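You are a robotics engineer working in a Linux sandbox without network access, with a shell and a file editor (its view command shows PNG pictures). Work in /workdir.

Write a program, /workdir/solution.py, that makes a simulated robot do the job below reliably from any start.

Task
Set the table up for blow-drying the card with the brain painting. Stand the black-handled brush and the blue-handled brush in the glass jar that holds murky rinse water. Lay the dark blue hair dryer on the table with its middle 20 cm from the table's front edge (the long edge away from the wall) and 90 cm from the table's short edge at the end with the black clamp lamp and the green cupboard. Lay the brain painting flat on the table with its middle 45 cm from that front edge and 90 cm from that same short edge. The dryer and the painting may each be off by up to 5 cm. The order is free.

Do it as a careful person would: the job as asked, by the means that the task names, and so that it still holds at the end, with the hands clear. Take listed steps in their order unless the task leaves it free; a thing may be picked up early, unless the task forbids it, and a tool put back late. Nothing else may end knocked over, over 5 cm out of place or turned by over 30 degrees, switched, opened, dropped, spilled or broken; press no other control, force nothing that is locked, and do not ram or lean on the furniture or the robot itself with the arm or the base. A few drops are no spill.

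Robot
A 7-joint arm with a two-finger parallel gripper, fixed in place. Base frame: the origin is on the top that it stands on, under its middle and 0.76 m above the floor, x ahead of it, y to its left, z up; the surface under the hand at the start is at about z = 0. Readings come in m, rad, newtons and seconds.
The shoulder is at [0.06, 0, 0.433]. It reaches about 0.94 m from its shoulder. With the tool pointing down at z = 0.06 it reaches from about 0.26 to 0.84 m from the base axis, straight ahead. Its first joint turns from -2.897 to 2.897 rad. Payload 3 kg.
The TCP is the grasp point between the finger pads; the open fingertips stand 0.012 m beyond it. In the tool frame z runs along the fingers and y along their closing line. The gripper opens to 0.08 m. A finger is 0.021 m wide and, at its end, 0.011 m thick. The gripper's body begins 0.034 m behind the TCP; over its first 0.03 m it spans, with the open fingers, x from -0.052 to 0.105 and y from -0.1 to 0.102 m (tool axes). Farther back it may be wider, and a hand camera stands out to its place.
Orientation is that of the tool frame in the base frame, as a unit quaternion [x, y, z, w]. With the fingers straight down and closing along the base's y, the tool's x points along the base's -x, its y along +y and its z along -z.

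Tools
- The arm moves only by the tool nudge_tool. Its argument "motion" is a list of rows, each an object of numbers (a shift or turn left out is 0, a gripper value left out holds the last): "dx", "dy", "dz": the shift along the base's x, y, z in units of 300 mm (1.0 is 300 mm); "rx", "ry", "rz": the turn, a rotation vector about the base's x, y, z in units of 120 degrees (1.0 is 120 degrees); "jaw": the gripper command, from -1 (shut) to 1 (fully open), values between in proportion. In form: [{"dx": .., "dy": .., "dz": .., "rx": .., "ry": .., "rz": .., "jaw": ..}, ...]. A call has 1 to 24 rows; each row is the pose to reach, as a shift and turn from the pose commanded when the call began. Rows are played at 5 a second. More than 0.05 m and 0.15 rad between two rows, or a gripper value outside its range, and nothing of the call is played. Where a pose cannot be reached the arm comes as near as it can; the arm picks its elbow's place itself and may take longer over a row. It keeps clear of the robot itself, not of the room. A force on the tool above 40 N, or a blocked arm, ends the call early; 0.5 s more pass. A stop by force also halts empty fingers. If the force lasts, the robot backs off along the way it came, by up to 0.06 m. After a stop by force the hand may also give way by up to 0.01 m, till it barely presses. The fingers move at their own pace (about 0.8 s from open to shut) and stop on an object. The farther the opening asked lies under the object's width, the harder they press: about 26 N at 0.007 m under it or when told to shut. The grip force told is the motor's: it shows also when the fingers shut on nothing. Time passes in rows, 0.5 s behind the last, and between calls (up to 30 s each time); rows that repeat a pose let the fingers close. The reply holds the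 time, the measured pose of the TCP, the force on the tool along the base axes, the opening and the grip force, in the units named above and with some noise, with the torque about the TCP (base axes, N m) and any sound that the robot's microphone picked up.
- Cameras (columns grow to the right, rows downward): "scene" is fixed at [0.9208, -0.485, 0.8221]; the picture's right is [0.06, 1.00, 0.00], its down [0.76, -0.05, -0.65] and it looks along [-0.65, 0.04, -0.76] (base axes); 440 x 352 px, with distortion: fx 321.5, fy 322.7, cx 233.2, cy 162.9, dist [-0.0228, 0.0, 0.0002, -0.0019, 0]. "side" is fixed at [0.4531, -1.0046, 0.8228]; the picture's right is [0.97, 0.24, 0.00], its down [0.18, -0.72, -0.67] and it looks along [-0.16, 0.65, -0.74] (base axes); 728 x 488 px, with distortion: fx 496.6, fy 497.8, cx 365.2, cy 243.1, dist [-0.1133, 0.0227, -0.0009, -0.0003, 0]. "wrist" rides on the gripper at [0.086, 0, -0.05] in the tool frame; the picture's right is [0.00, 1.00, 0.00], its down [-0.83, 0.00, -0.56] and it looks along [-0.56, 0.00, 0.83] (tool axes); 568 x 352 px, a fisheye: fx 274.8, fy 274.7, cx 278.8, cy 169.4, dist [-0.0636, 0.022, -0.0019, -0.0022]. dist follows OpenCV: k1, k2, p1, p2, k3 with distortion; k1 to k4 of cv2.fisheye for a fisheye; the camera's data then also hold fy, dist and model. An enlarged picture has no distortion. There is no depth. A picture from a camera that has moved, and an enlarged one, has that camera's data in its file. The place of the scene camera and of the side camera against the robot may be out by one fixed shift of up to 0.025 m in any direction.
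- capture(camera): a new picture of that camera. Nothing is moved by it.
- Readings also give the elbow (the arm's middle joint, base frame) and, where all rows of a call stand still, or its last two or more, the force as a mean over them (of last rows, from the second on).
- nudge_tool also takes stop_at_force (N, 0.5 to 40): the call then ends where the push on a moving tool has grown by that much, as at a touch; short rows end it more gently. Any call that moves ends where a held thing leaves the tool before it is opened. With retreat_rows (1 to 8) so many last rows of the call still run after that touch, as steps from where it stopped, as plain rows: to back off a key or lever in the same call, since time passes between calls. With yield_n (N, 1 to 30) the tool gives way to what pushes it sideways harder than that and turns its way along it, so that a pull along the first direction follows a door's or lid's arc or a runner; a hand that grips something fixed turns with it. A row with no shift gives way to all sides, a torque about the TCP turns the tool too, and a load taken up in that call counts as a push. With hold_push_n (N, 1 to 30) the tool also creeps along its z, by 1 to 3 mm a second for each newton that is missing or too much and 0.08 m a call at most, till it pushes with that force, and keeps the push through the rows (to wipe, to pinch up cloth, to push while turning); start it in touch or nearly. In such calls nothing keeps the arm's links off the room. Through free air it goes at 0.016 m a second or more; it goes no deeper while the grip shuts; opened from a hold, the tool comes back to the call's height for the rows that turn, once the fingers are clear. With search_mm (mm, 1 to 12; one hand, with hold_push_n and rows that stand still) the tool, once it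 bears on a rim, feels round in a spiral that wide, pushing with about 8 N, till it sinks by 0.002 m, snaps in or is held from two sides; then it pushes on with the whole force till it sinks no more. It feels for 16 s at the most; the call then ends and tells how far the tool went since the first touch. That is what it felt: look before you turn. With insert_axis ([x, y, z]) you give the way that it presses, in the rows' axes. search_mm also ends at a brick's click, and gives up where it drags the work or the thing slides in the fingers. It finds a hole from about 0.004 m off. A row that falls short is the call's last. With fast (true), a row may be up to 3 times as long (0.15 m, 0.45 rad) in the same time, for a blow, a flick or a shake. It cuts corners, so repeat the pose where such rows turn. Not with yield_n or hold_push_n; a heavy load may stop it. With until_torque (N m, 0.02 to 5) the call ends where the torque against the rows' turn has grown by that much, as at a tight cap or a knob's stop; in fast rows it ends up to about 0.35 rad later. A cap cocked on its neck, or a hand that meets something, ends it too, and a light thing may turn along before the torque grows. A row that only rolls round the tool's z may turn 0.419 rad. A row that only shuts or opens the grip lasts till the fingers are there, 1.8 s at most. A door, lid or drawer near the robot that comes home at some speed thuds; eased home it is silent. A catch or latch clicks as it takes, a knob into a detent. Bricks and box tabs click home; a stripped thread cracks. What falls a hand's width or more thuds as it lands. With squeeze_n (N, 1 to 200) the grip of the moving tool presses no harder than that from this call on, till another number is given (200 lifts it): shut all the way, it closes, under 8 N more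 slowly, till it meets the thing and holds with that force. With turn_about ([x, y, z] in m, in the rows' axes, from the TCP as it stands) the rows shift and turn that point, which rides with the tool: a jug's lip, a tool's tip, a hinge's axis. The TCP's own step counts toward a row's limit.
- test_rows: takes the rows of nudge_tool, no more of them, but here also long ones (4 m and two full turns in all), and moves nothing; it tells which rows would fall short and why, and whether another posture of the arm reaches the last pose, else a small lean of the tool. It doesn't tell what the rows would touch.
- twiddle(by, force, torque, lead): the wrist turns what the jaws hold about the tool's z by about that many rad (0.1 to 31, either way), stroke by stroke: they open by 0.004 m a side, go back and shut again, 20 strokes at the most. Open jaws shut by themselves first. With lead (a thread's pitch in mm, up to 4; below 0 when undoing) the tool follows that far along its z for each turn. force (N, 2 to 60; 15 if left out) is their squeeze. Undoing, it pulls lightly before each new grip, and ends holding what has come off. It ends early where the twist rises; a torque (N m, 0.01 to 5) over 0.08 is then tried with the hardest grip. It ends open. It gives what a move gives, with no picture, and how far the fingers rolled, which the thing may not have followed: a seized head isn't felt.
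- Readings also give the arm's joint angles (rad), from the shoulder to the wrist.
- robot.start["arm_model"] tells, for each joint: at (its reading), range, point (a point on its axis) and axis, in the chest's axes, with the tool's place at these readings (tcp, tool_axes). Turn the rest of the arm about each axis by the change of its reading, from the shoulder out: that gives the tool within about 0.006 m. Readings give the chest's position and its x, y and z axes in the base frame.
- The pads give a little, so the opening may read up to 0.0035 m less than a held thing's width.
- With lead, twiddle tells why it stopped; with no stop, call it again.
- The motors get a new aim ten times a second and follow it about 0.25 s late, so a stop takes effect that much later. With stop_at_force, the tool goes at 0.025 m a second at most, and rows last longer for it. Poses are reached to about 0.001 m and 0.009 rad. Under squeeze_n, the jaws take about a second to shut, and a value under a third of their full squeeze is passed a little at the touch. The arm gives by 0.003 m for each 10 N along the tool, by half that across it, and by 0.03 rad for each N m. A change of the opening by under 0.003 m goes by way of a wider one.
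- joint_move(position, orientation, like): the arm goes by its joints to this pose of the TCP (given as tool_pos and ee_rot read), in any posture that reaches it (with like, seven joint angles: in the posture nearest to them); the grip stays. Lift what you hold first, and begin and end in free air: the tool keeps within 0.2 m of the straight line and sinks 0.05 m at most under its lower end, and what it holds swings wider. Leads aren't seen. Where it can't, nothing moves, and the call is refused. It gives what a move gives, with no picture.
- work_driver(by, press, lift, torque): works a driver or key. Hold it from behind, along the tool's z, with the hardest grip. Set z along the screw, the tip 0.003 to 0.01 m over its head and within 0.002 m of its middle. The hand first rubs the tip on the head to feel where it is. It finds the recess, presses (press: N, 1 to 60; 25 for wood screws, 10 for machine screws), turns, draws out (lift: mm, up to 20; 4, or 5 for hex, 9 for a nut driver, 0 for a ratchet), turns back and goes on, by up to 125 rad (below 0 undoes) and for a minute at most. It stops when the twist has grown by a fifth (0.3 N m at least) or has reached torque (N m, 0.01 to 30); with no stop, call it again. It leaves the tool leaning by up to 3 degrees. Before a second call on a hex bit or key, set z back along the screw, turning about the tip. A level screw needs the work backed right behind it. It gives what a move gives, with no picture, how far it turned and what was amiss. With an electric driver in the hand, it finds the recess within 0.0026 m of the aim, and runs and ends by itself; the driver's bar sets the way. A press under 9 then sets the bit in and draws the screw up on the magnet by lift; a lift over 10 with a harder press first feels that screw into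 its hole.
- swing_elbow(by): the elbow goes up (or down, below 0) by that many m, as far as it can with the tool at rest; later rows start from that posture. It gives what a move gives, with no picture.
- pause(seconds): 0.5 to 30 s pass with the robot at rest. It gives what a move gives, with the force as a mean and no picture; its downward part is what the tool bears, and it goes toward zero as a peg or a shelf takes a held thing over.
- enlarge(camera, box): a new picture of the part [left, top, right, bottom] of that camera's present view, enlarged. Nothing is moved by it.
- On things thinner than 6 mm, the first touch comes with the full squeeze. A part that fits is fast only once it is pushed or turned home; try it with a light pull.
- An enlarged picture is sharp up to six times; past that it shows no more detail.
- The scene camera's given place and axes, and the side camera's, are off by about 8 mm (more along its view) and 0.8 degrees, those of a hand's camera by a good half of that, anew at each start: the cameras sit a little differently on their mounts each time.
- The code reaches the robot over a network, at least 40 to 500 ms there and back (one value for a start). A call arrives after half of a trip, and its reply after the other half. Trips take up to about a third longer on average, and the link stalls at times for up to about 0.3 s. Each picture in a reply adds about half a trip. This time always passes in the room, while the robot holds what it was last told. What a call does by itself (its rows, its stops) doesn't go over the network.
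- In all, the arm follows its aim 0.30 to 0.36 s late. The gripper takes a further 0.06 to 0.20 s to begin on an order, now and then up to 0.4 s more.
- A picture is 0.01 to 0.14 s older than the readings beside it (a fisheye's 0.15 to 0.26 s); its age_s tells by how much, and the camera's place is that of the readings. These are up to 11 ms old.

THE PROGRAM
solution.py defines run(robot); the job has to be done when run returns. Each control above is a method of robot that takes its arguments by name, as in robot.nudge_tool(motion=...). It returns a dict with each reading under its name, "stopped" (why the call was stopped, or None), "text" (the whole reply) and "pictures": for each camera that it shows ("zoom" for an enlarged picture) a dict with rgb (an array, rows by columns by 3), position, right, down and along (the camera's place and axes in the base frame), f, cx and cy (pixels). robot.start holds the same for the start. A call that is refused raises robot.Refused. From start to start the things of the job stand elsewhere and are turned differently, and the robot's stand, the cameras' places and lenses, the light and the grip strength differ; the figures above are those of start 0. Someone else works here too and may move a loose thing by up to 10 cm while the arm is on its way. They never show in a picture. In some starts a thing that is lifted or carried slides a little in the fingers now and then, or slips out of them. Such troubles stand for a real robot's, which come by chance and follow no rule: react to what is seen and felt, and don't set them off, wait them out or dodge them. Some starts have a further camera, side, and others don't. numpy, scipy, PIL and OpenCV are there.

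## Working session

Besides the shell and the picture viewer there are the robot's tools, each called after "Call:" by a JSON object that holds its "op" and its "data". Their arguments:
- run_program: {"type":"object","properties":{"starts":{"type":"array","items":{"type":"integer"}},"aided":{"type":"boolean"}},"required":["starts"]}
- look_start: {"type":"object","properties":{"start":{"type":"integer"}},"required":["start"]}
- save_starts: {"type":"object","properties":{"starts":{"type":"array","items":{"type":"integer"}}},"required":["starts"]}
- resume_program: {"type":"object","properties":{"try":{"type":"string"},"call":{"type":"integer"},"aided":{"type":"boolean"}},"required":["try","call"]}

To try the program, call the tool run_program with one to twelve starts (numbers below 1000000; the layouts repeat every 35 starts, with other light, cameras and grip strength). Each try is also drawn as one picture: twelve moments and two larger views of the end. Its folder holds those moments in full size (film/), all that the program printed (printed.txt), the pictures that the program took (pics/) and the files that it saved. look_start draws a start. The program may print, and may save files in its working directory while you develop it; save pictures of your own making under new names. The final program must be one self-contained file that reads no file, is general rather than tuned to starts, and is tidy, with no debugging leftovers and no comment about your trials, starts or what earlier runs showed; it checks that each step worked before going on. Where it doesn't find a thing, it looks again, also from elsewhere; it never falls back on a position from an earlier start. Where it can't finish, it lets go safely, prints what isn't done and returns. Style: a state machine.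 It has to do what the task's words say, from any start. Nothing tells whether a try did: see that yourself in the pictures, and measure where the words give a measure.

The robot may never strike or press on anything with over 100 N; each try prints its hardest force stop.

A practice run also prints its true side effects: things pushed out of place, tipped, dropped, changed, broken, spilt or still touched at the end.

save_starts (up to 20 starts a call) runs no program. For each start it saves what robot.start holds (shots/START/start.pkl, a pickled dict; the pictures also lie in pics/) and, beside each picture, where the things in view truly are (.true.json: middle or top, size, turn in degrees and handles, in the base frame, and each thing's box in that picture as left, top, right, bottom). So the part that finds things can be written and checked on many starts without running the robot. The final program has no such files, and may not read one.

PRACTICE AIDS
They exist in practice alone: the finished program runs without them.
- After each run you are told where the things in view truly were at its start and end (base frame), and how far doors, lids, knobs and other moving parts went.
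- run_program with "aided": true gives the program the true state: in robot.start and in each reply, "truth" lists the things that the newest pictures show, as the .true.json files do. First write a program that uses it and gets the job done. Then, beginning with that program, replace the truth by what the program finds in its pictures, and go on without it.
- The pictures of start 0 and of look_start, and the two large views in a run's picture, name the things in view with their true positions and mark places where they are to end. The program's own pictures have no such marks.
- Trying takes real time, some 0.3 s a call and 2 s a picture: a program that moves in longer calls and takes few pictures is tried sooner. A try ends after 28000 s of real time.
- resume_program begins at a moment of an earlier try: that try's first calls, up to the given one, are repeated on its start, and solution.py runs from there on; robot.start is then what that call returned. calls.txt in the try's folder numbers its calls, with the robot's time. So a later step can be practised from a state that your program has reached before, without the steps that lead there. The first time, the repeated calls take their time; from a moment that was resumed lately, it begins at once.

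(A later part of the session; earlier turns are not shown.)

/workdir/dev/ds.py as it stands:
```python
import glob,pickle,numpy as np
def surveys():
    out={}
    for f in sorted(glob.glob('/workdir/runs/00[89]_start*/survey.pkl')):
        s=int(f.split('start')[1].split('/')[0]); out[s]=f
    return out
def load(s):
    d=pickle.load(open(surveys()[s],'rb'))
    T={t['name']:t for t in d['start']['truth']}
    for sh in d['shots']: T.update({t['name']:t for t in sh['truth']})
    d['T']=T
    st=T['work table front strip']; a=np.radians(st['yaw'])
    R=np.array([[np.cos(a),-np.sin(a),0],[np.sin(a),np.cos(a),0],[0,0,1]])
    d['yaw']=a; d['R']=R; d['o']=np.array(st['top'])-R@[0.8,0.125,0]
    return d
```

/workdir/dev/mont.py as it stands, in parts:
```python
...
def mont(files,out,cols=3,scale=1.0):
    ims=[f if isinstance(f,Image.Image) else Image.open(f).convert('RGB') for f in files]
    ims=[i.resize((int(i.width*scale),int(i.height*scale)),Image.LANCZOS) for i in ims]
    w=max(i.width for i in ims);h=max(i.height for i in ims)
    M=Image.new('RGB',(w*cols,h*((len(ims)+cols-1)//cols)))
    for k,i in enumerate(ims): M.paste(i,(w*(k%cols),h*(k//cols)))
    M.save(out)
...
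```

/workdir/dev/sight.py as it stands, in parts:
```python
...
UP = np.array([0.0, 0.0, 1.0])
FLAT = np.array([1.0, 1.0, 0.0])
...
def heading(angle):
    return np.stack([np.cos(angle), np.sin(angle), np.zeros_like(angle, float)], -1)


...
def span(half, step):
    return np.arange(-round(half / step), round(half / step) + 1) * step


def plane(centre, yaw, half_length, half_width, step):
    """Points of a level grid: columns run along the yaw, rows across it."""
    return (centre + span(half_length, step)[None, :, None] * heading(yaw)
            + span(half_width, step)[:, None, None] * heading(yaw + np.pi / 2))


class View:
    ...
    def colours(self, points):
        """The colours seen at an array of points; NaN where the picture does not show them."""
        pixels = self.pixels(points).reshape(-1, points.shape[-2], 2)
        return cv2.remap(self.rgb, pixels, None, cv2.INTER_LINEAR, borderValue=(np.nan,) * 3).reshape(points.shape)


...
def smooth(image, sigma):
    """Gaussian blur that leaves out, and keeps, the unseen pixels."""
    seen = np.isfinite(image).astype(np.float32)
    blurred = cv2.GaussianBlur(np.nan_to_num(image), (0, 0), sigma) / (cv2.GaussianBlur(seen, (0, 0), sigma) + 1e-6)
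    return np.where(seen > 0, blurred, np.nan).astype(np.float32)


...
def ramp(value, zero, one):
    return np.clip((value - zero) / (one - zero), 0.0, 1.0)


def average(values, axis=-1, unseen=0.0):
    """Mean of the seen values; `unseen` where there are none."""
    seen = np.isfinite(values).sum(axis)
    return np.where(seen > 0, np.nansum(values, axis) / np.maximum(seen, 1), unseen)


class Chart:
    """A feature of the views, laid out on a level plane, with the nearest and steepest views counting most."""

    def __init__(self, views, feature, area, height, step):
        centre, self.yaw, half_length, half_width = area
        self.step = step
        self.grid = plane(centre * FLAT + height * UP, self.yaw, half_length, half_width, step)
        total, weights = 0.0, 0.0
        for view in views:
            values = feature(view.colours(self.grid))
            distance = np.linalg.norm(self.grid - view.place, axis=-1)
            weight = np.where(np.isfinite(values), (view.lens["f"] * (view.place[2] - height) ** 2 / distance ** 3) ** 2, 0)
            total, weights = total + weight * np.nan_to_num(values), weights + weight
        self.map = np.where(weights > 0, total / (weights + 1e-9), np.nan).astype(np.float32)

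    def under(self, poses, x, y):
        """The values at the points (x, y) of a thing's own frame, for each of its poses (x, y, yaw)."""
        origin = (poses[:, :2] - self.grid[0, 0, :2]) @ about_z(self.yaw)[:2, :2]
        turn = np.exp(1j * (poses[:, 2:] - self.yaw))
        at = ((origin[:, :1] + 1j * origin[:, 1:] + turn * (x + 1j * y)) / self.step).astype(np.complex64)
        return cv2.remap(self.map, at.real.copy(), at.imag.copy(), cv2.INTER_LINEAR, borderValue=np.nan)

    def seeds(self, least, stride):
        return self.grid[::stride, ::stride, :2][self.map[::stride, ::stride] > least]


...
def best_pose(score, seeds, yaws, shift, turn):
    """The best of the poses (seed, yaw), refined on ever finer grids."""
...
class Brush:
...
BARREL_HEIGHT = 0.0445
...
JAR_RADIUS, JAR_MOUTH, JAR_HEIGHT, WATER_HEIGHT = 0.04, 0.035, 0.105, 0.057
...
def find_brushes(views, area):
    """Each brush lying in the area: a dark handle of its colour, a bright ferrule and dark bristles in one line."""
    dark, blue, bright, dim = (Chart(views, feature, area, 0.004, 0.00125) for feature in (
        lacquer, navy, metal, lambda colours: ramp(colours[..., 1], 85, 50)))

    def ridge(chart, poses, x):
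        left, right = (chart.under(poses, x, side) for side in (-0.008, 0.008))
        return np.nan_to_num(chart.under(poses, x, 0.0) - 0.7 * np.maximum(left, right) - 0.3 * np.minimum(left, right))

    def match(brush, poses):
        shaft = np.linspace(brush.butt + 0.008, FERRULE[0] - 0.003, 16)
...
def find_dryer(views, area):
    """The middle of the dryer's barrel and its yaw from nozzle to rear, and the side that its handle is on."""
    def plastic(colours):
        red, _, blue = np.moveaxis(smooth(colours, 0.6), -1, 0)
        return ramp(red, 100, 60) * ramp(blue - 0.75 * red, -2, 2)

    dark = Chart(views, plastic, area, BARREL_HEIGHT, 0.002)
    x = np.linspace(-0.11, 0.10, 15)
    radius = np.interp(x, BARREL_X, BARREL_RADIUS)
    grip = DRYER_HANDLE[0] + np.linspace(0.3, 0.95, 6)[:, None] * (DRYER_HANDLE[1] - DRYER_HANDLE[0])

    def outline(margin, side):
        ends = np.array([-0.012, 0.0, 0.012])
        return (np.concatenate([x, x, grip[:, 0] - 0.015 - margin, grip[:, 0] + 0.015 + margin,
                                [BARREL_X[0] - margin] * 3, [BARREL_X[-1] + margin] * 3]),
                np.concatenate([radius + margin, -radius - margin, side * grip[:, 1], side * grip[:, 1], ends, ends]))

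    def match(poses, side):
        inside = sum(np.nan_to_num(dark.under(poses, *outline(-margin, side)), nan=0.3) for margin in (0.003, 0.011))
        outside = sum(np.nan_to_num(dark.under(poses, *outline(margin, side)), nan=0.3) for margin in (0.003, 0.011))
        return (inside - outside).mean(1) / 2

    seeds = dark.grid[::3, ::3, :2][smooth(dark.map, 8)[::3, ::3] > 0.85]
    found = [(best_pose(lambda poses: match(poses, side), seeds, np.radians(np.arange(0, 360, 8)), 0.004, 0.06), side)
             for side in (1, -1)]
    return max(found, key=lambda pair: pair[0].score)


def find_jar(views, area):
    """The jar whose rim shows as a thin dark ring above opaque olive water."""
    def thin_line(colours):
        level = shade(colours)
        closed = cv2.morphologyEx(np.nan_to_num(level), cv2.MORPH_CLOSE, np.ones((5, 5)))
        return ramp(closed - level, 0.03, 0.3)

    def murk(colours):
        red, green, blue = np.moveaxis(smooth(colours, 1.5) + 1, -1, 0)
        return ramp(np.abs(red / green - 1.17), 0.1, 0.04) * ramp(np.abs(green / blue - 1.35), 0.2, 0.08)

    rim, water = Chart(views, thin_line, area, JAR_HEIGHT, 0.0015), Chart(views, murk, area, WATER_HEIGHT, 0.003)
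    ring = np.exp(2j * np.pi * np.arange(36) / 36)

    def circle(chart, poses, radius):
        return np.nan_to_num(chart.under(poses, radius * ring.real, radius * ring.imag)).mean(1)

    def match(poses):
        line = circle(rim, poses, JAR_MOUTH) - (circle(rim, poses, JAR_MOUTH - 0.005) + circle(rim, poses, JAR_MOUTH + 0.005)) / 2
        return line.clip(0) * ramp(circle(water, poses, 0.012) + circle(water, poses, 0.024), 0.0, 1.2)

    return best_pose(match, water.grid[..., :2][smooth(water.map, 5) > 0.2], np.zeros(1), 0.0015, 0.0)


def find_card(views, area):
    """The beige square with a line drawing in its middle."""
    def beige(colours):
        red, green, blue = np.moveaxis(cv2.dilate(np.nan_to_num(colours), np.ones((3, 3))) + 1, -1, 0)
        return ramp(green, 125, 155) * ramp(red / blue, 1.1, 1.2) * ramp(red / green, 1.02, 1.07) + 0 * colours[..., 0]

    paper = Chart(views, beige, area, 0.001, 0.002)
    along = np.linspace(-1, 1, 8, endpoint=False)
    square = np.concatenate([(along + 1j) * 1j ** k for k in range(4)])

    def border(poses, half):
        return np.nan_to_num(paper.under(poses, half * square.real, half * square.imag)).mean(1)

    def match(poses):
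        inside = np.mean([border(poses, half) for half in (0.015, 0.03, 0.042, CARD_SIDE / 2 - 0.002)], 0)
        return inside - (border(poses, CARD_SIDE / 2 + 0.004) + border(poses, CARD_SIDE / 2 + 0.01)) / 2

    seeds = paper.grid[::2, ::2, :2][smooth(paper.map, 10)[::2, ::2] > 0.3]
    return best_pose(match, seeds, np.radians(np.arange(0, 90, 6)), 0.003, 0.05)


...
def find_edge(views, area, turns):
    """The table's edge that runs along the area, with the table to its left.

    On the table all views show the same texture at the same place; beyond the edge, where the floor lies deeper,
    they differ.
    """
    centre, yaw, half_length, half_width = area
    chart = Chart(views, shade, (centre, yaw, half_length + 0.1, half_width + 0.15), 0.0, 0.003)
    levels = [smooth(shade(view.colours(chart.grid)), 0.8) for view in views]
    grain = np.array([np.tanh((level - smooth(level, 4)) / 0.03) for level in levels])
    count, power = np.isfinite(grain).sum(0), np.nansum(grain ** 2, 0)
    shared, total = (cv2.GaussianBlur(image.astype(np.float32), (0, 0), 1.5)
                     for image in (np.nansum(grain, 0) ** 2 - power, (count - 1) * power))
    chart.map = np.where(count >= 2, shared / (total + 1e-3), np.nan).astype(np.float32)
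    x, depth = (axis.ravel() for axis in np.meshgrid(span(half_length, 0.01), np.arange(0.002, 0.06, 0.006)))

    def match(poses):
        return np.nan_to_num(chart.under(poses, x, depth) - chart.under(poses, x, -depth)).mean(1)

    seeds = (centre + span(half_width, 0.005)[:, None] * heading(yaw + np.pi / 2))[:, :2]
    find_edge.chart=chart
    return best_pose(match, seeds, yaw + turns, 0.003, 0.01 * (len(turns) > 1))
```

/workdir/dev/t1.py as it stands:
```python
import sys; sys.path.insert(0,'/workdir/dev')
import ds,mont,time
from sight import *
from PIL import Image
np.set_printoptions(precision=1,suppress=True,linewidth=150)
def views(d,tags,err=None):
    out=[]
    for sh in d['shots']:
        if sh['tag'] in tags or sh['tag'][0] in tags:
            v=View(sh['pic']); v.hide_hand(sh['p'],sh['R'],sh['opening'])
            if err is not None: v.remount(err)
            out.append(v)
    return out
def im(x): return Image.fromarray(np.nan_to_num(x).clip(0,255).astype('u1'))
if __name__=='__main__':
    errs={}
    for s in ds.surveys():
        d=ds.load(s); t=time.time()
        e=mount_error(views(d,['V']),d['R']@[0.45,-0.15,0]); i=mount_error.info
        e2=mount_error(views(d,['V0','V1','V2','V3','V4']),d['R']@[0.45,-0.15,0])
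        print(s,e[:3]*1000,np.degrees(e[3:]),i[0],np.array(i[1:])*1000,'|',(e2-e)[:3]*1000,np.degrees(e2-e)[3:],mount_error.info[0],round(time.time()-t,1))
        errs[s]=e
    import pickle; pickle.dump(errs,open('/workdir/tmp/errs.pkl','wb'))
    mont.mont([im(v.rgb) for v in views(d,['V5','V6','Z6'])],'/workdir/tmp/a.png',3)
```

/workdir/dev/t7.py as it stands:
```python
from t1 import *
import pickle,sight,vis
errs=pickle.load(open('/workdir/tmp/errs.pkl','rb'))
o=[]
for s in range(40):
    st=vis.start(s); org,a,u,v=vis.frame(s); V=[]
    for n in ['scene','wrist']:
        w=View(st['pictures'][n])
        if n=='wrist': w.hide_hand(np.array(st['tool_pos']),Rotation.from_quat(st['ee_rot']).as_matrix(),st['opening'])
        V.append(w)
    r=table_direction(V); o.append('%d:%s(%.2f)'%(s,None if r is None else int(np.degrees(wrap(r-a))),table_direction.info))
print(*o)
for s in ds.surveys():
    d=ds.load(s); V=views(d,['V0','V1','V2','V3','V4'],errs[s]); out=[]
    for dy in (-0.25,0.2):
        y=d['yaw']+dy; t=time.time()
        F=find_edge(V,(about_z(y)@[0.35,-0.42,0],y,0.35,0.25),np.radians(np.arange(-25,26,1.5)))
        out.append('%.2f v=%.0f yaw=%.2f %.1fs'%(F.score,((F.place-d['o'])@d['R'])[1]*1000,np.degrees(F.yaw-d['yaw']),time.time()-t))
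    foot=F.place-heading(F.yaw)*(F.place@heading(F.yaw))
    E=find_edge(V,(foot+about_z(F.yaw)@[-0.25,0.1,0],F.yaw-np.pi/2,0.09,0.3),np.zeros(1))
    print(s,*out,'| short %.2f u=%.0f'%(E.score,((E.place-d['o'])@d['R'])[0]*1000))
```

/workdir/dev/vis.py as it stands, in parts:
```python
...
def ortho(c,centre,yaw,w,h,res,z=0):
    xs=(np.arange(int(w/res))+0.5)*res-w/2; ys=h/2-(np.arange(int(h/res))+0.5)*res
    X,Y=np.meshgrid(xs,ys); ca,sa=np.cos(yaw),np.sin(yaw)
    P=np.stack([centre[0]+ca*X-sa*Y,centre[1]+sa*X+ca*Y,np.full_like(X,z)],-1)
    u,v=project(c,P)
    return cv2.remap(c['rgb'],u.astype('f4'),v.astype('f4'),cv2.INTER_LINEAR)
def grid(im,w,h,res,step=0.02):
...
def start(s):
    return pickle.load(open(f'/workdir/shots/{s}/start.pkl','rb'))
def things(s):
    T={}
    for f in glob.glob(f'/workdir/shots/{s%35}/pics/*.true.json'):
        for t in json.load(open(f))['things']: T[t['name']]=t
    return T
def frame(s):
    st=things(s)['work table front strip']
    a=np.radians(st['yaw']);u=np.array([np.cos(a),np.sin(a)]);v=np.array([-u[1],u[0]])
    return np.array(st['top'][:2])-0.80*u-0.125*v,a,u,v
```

View /workdir/tmp/a.png

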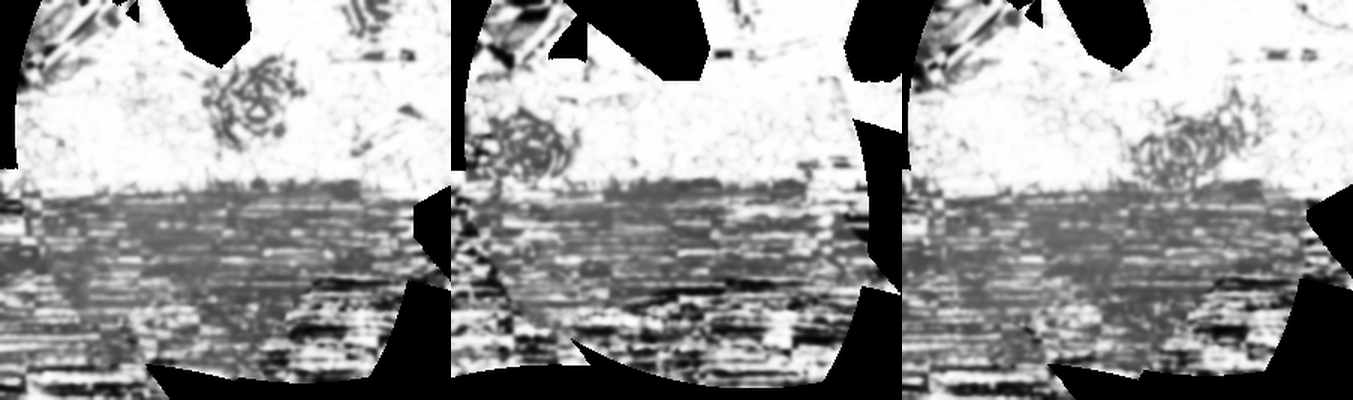

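```bash
cd /workdir; python3 - <<'EOF'
s=open('dev/sight.py').read()
old=s[s.index("class Chart:"):s.index("    def under(self")]
new='''class Chart:
    """Values laid out on a level grid."""

    def __init__(self, area, height, step):
        centre, self.yaw, half_length, half_width = area
        self.step = step
        self.grid = plane(centre * FLAT + height * UP, self.yaw, half_length, half_width, step)
        self.map = np.full(self.grid.shape[:2], np.nan, np.float32)

    def paint(self, views, feature):
        """Fill the chart with a feature of the views' colours; near and steep views count most."""
        total, weights = 0.0, 0.0
        for view in views:
            values = feature(view.colours(self.grid))
            rays = view.place - self.grid
            weight = np.isfinite(values) * (view.lens["f"] * rays[..., 2] ** 2 / np.linalg.norm(rays, axis=-1) ** 3) ** 2
            total, weights = total + weight * np.nan_to_num(values), weights + weight
        self.map[weights > 0] = (total / (weights + 1e-9))[weights > 0]
        return self

'''
s=s.replace(old,new)
s=s.replace("(Chart(views, feature, area, 0.004, 0.00125) for","(Chart(area, 0.004, 0.00125).paint(views, feature) for")
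s=s.replace("Chart(views, plastic, area, BARREL_HEIGHT, 0.002)","Chart(area, BARREL_HEIGHT, 0.002).paint(views, plastic)")
s=s.replace("    rim, water = Chart(views, thin_line, area, JAR_HEIGHT, 0.0015), Chart(views, murk, area, WATER_HEIGHT, 0.003)","    rim = Chart(area, JAR_HEIGHT, 0.0015).paint(views, thin_line)\n    water = Chart(area, WATER_HEIGHT, 0.003).paint(views, murk)")
s=s.replace("Chart(views, beige, area, 0.001, 0.002)","Chart(area, 0.001, 0.002).paint(views, beige)")
old=s[s.index("    chart = Chart(views, shade"):]
new='''    alike, border = (Chart((centre, yaw, half_length + 0.1, half_width + 0.15), 0.0, 0.002) for _ in range(2))
    tones = [np.log(smooth(view.colours(alike.grid), 1.0) + 15) for view in views]
    grain = np.array([np.tanh((tone - smooth(tone, 4)).mean(-1) / 0.03) for tone in tones])
    count, power = np.isfinite(grain).sum(0), np.nansum(grain ** 2, 0)
    shared, total = (cv2.GaussianBlur(image.astype(np.float32), (0, 0), 2)
                     for image in (np.nansum(grain, 0) ** 2 - power, (count - 1) * power))
    steps = np.array([ramp(np.linalg.norm(np.gradient(tone, axis=0), axis=-1), 0.0, 0.04) for tone in tones])
    alike.map[count >= 2] = (shared / (total + 1e-3))[count >= 2]
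    border.map[count >= 2] = np.exp(average(np.log(steps + 0.05), 0))[count >= 2]
    along = span(half_length, 0.01)
    x, depth = (axis.ravel() for axis in np.meshgrid(along, np.arange(0.008, 0.06, 0.01)))

    def match(poses):
        sides = np.nan_to_num(alike.under(poses, x, depth) - alike.under(poses, x, -depth)).mean(1)
        return sides * np.nan_to_num(border.under(poses, along, 0.0)).mean(1)

    seeds = (centre + span(half_width, 0.002)[:, None] * heading(yaw + np.pi / 2))[:, :2]
    find_edge.chart=(alike,border)
    return best_pose(match, seeds, yaw + turns, 0.001, 0.003 * (len(turns) > 1))
'''
s=s.replace(old,new)
open('dev/sight.py','w').write(s)
EOF
cd dev; sed -i 's/for s in range(40)/for s in range(0)/; s/np.arange(-25,26,1.5)/np.arange(-25,26,0.5)/' t7.py; python3 t7.py
```

```text
0 0.78 v=-0 yaw=0.18 1.7s 0.71 v=0 yaw=-0.00 1.8s | short 0.08 u=0
2 0.50 v=1 yaw=0.23 1.7s 0.49 v=1 yaw=-0.06 1.9s | short 0.04 u=21
3 0.61 v=0 yaw=0.23 1.8s 0.55 v=0 yaw=0.19 1.9s | short 0.06 u=1
41 0.73 v=-0 yaw=0.38 1.7s 0.66 v=1 yaw=0.20 1.8s | short 0.09 u=-1
44 0.60 v=2 yaw=0.27 1.8s 0.54 v=2 yaw=0.19 1.9s | short 0.06 u=-1
46 0.79 v=2 yaw=0.15 1.6s 0.73 v=3 yaw=0.29 2.0s | short 0.06 u=-0
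48 0.75 v=2 yaw=0.18 2.2s 0.70 v=2 yaw=0.27 1.9s | short 0.08 u=-0
51 0.70 v=0 yaw=0.07 1.6s 0.64 v=1 yaw=0.14 1.5s | short 0.25 u=405
55 0.77 v=-1 yaw=0.33 1.7s 0.72 v=-0 yaw=0.19 1.6s | short 0.07 u=1
56 0.56 v=1 yaw=-0.04 1.7s 0.41 v=1 yaw=0.16 1.8s | short 0.05 u=332
57 0.81 v=0 yaw=0.09 1.8s 0.75 v=1 yaw=-0.08 2.0s | short 0.07 u=-0
58 0.62 v=0 yaw=0.04 2.1s 0.57 v=1 yaw=0.13 2.0s | short 0.06 u=3
```

```bash
cd /workdir; python3 -c "
import sys; sys.path.insert(0,'dev')
import vis,numpy as np,mont,cv2
from PIL import Image
ims=[];o_=[]
for s in range(35):
    st=vis.start(s); o,a,u,v=vis.frame(s); t=vis.things(s)['hair dryer']
    h=(t['yaw']-np.degrees(a)-81+180)%360-180; o_.append('%d:%d'%(s,h))
    if abs(h)>60:
        best=None
        for n in ['scene','side','wrist']:
            c=st['pictures'][n]; I=vis.ortho(c,o+1.02*u+0.4*v,a,1.0,0.84,0.003,0.005)
            grey=(np.ptp(I.astype(int),axis=2)<14).mean()
            if best is None or grey<best[0]: best=(grey,I)
        I=best[1].copy(); cv2.putText(I,'%d h=%d'%(s,h),(3,14),0,0.5,(255,255,0),1); ims.append(Image.fromarray(I))
print(*o_)
mont.mont(ims,'tmp/a.png',5)
"
```

```text
0:30 1:97 2:-78 3:-166 4:148 5:140 6:11 7:13 8:-2 9:64 10:-167 11:-160 12:-62 13:87 14:93 15:61 16:19 17:11 18:-73 19:-166 20:7 21:-88 22:-2 23:-171 24:-174 25:95 26:-47 27:92 28:86 29:-84 30:11 31:-73 32:28 33:48 34:9
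```

View /workdir/tmp/a.png

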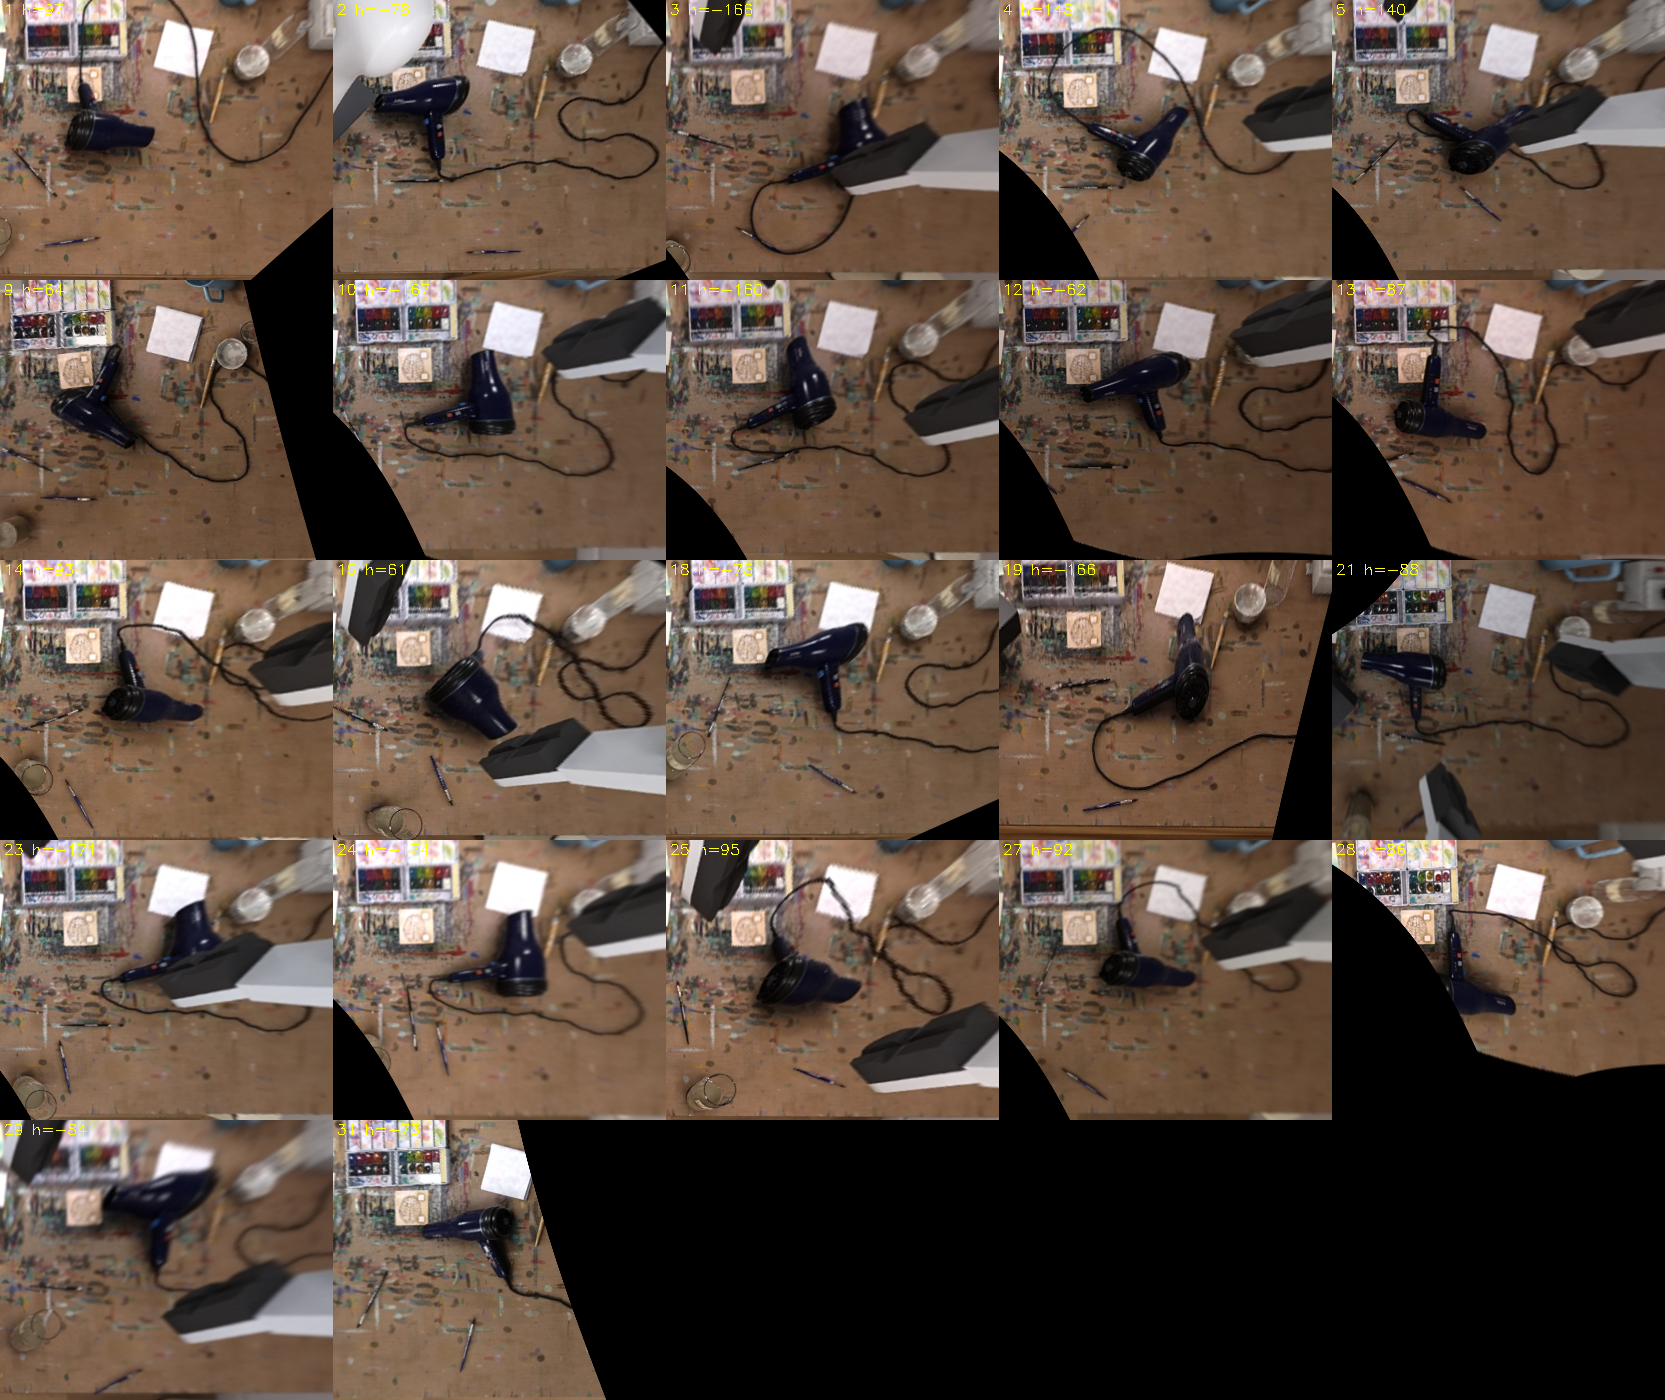

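```bash
cd /workdir; cat > dev/t9.py <<'EOF'
from t1 import *
import pickle,sight,vis
errs=pickle.load(open('/workdir/tmp/errs.pkl','rb'))
ims=[]
for s,tag in [(0,'V4'),(56,'V4'),(56,'V5')]:
    d=ds.load(s); v=views(d,[tag],errs[s])[0]
    I=np.nan_to_num(v.colours(plane(0.1*UP,0,0.3,0.3,0.0012))[::-1]*1.5).clip(0,255).astype('u1')
    ims.append(Image.fromarray(vis.grid(I,0.6,0.6,0.0012,0.05)))
mont.mont(ims,'/workdir/tmp/a.png',3,1)
print(d['start']['arm_model']['range'])
EOF
cd dev; python3 t9.py
```

```text
[[-2.86234, 2.86234], [-1.72788, 1.72788], [-2.86234, 2.86234], [0.10472, 3.03687], [-2.86234, 2.86234], [-0.57596, 3.12414], [-3.64774, 2.07694]]
```

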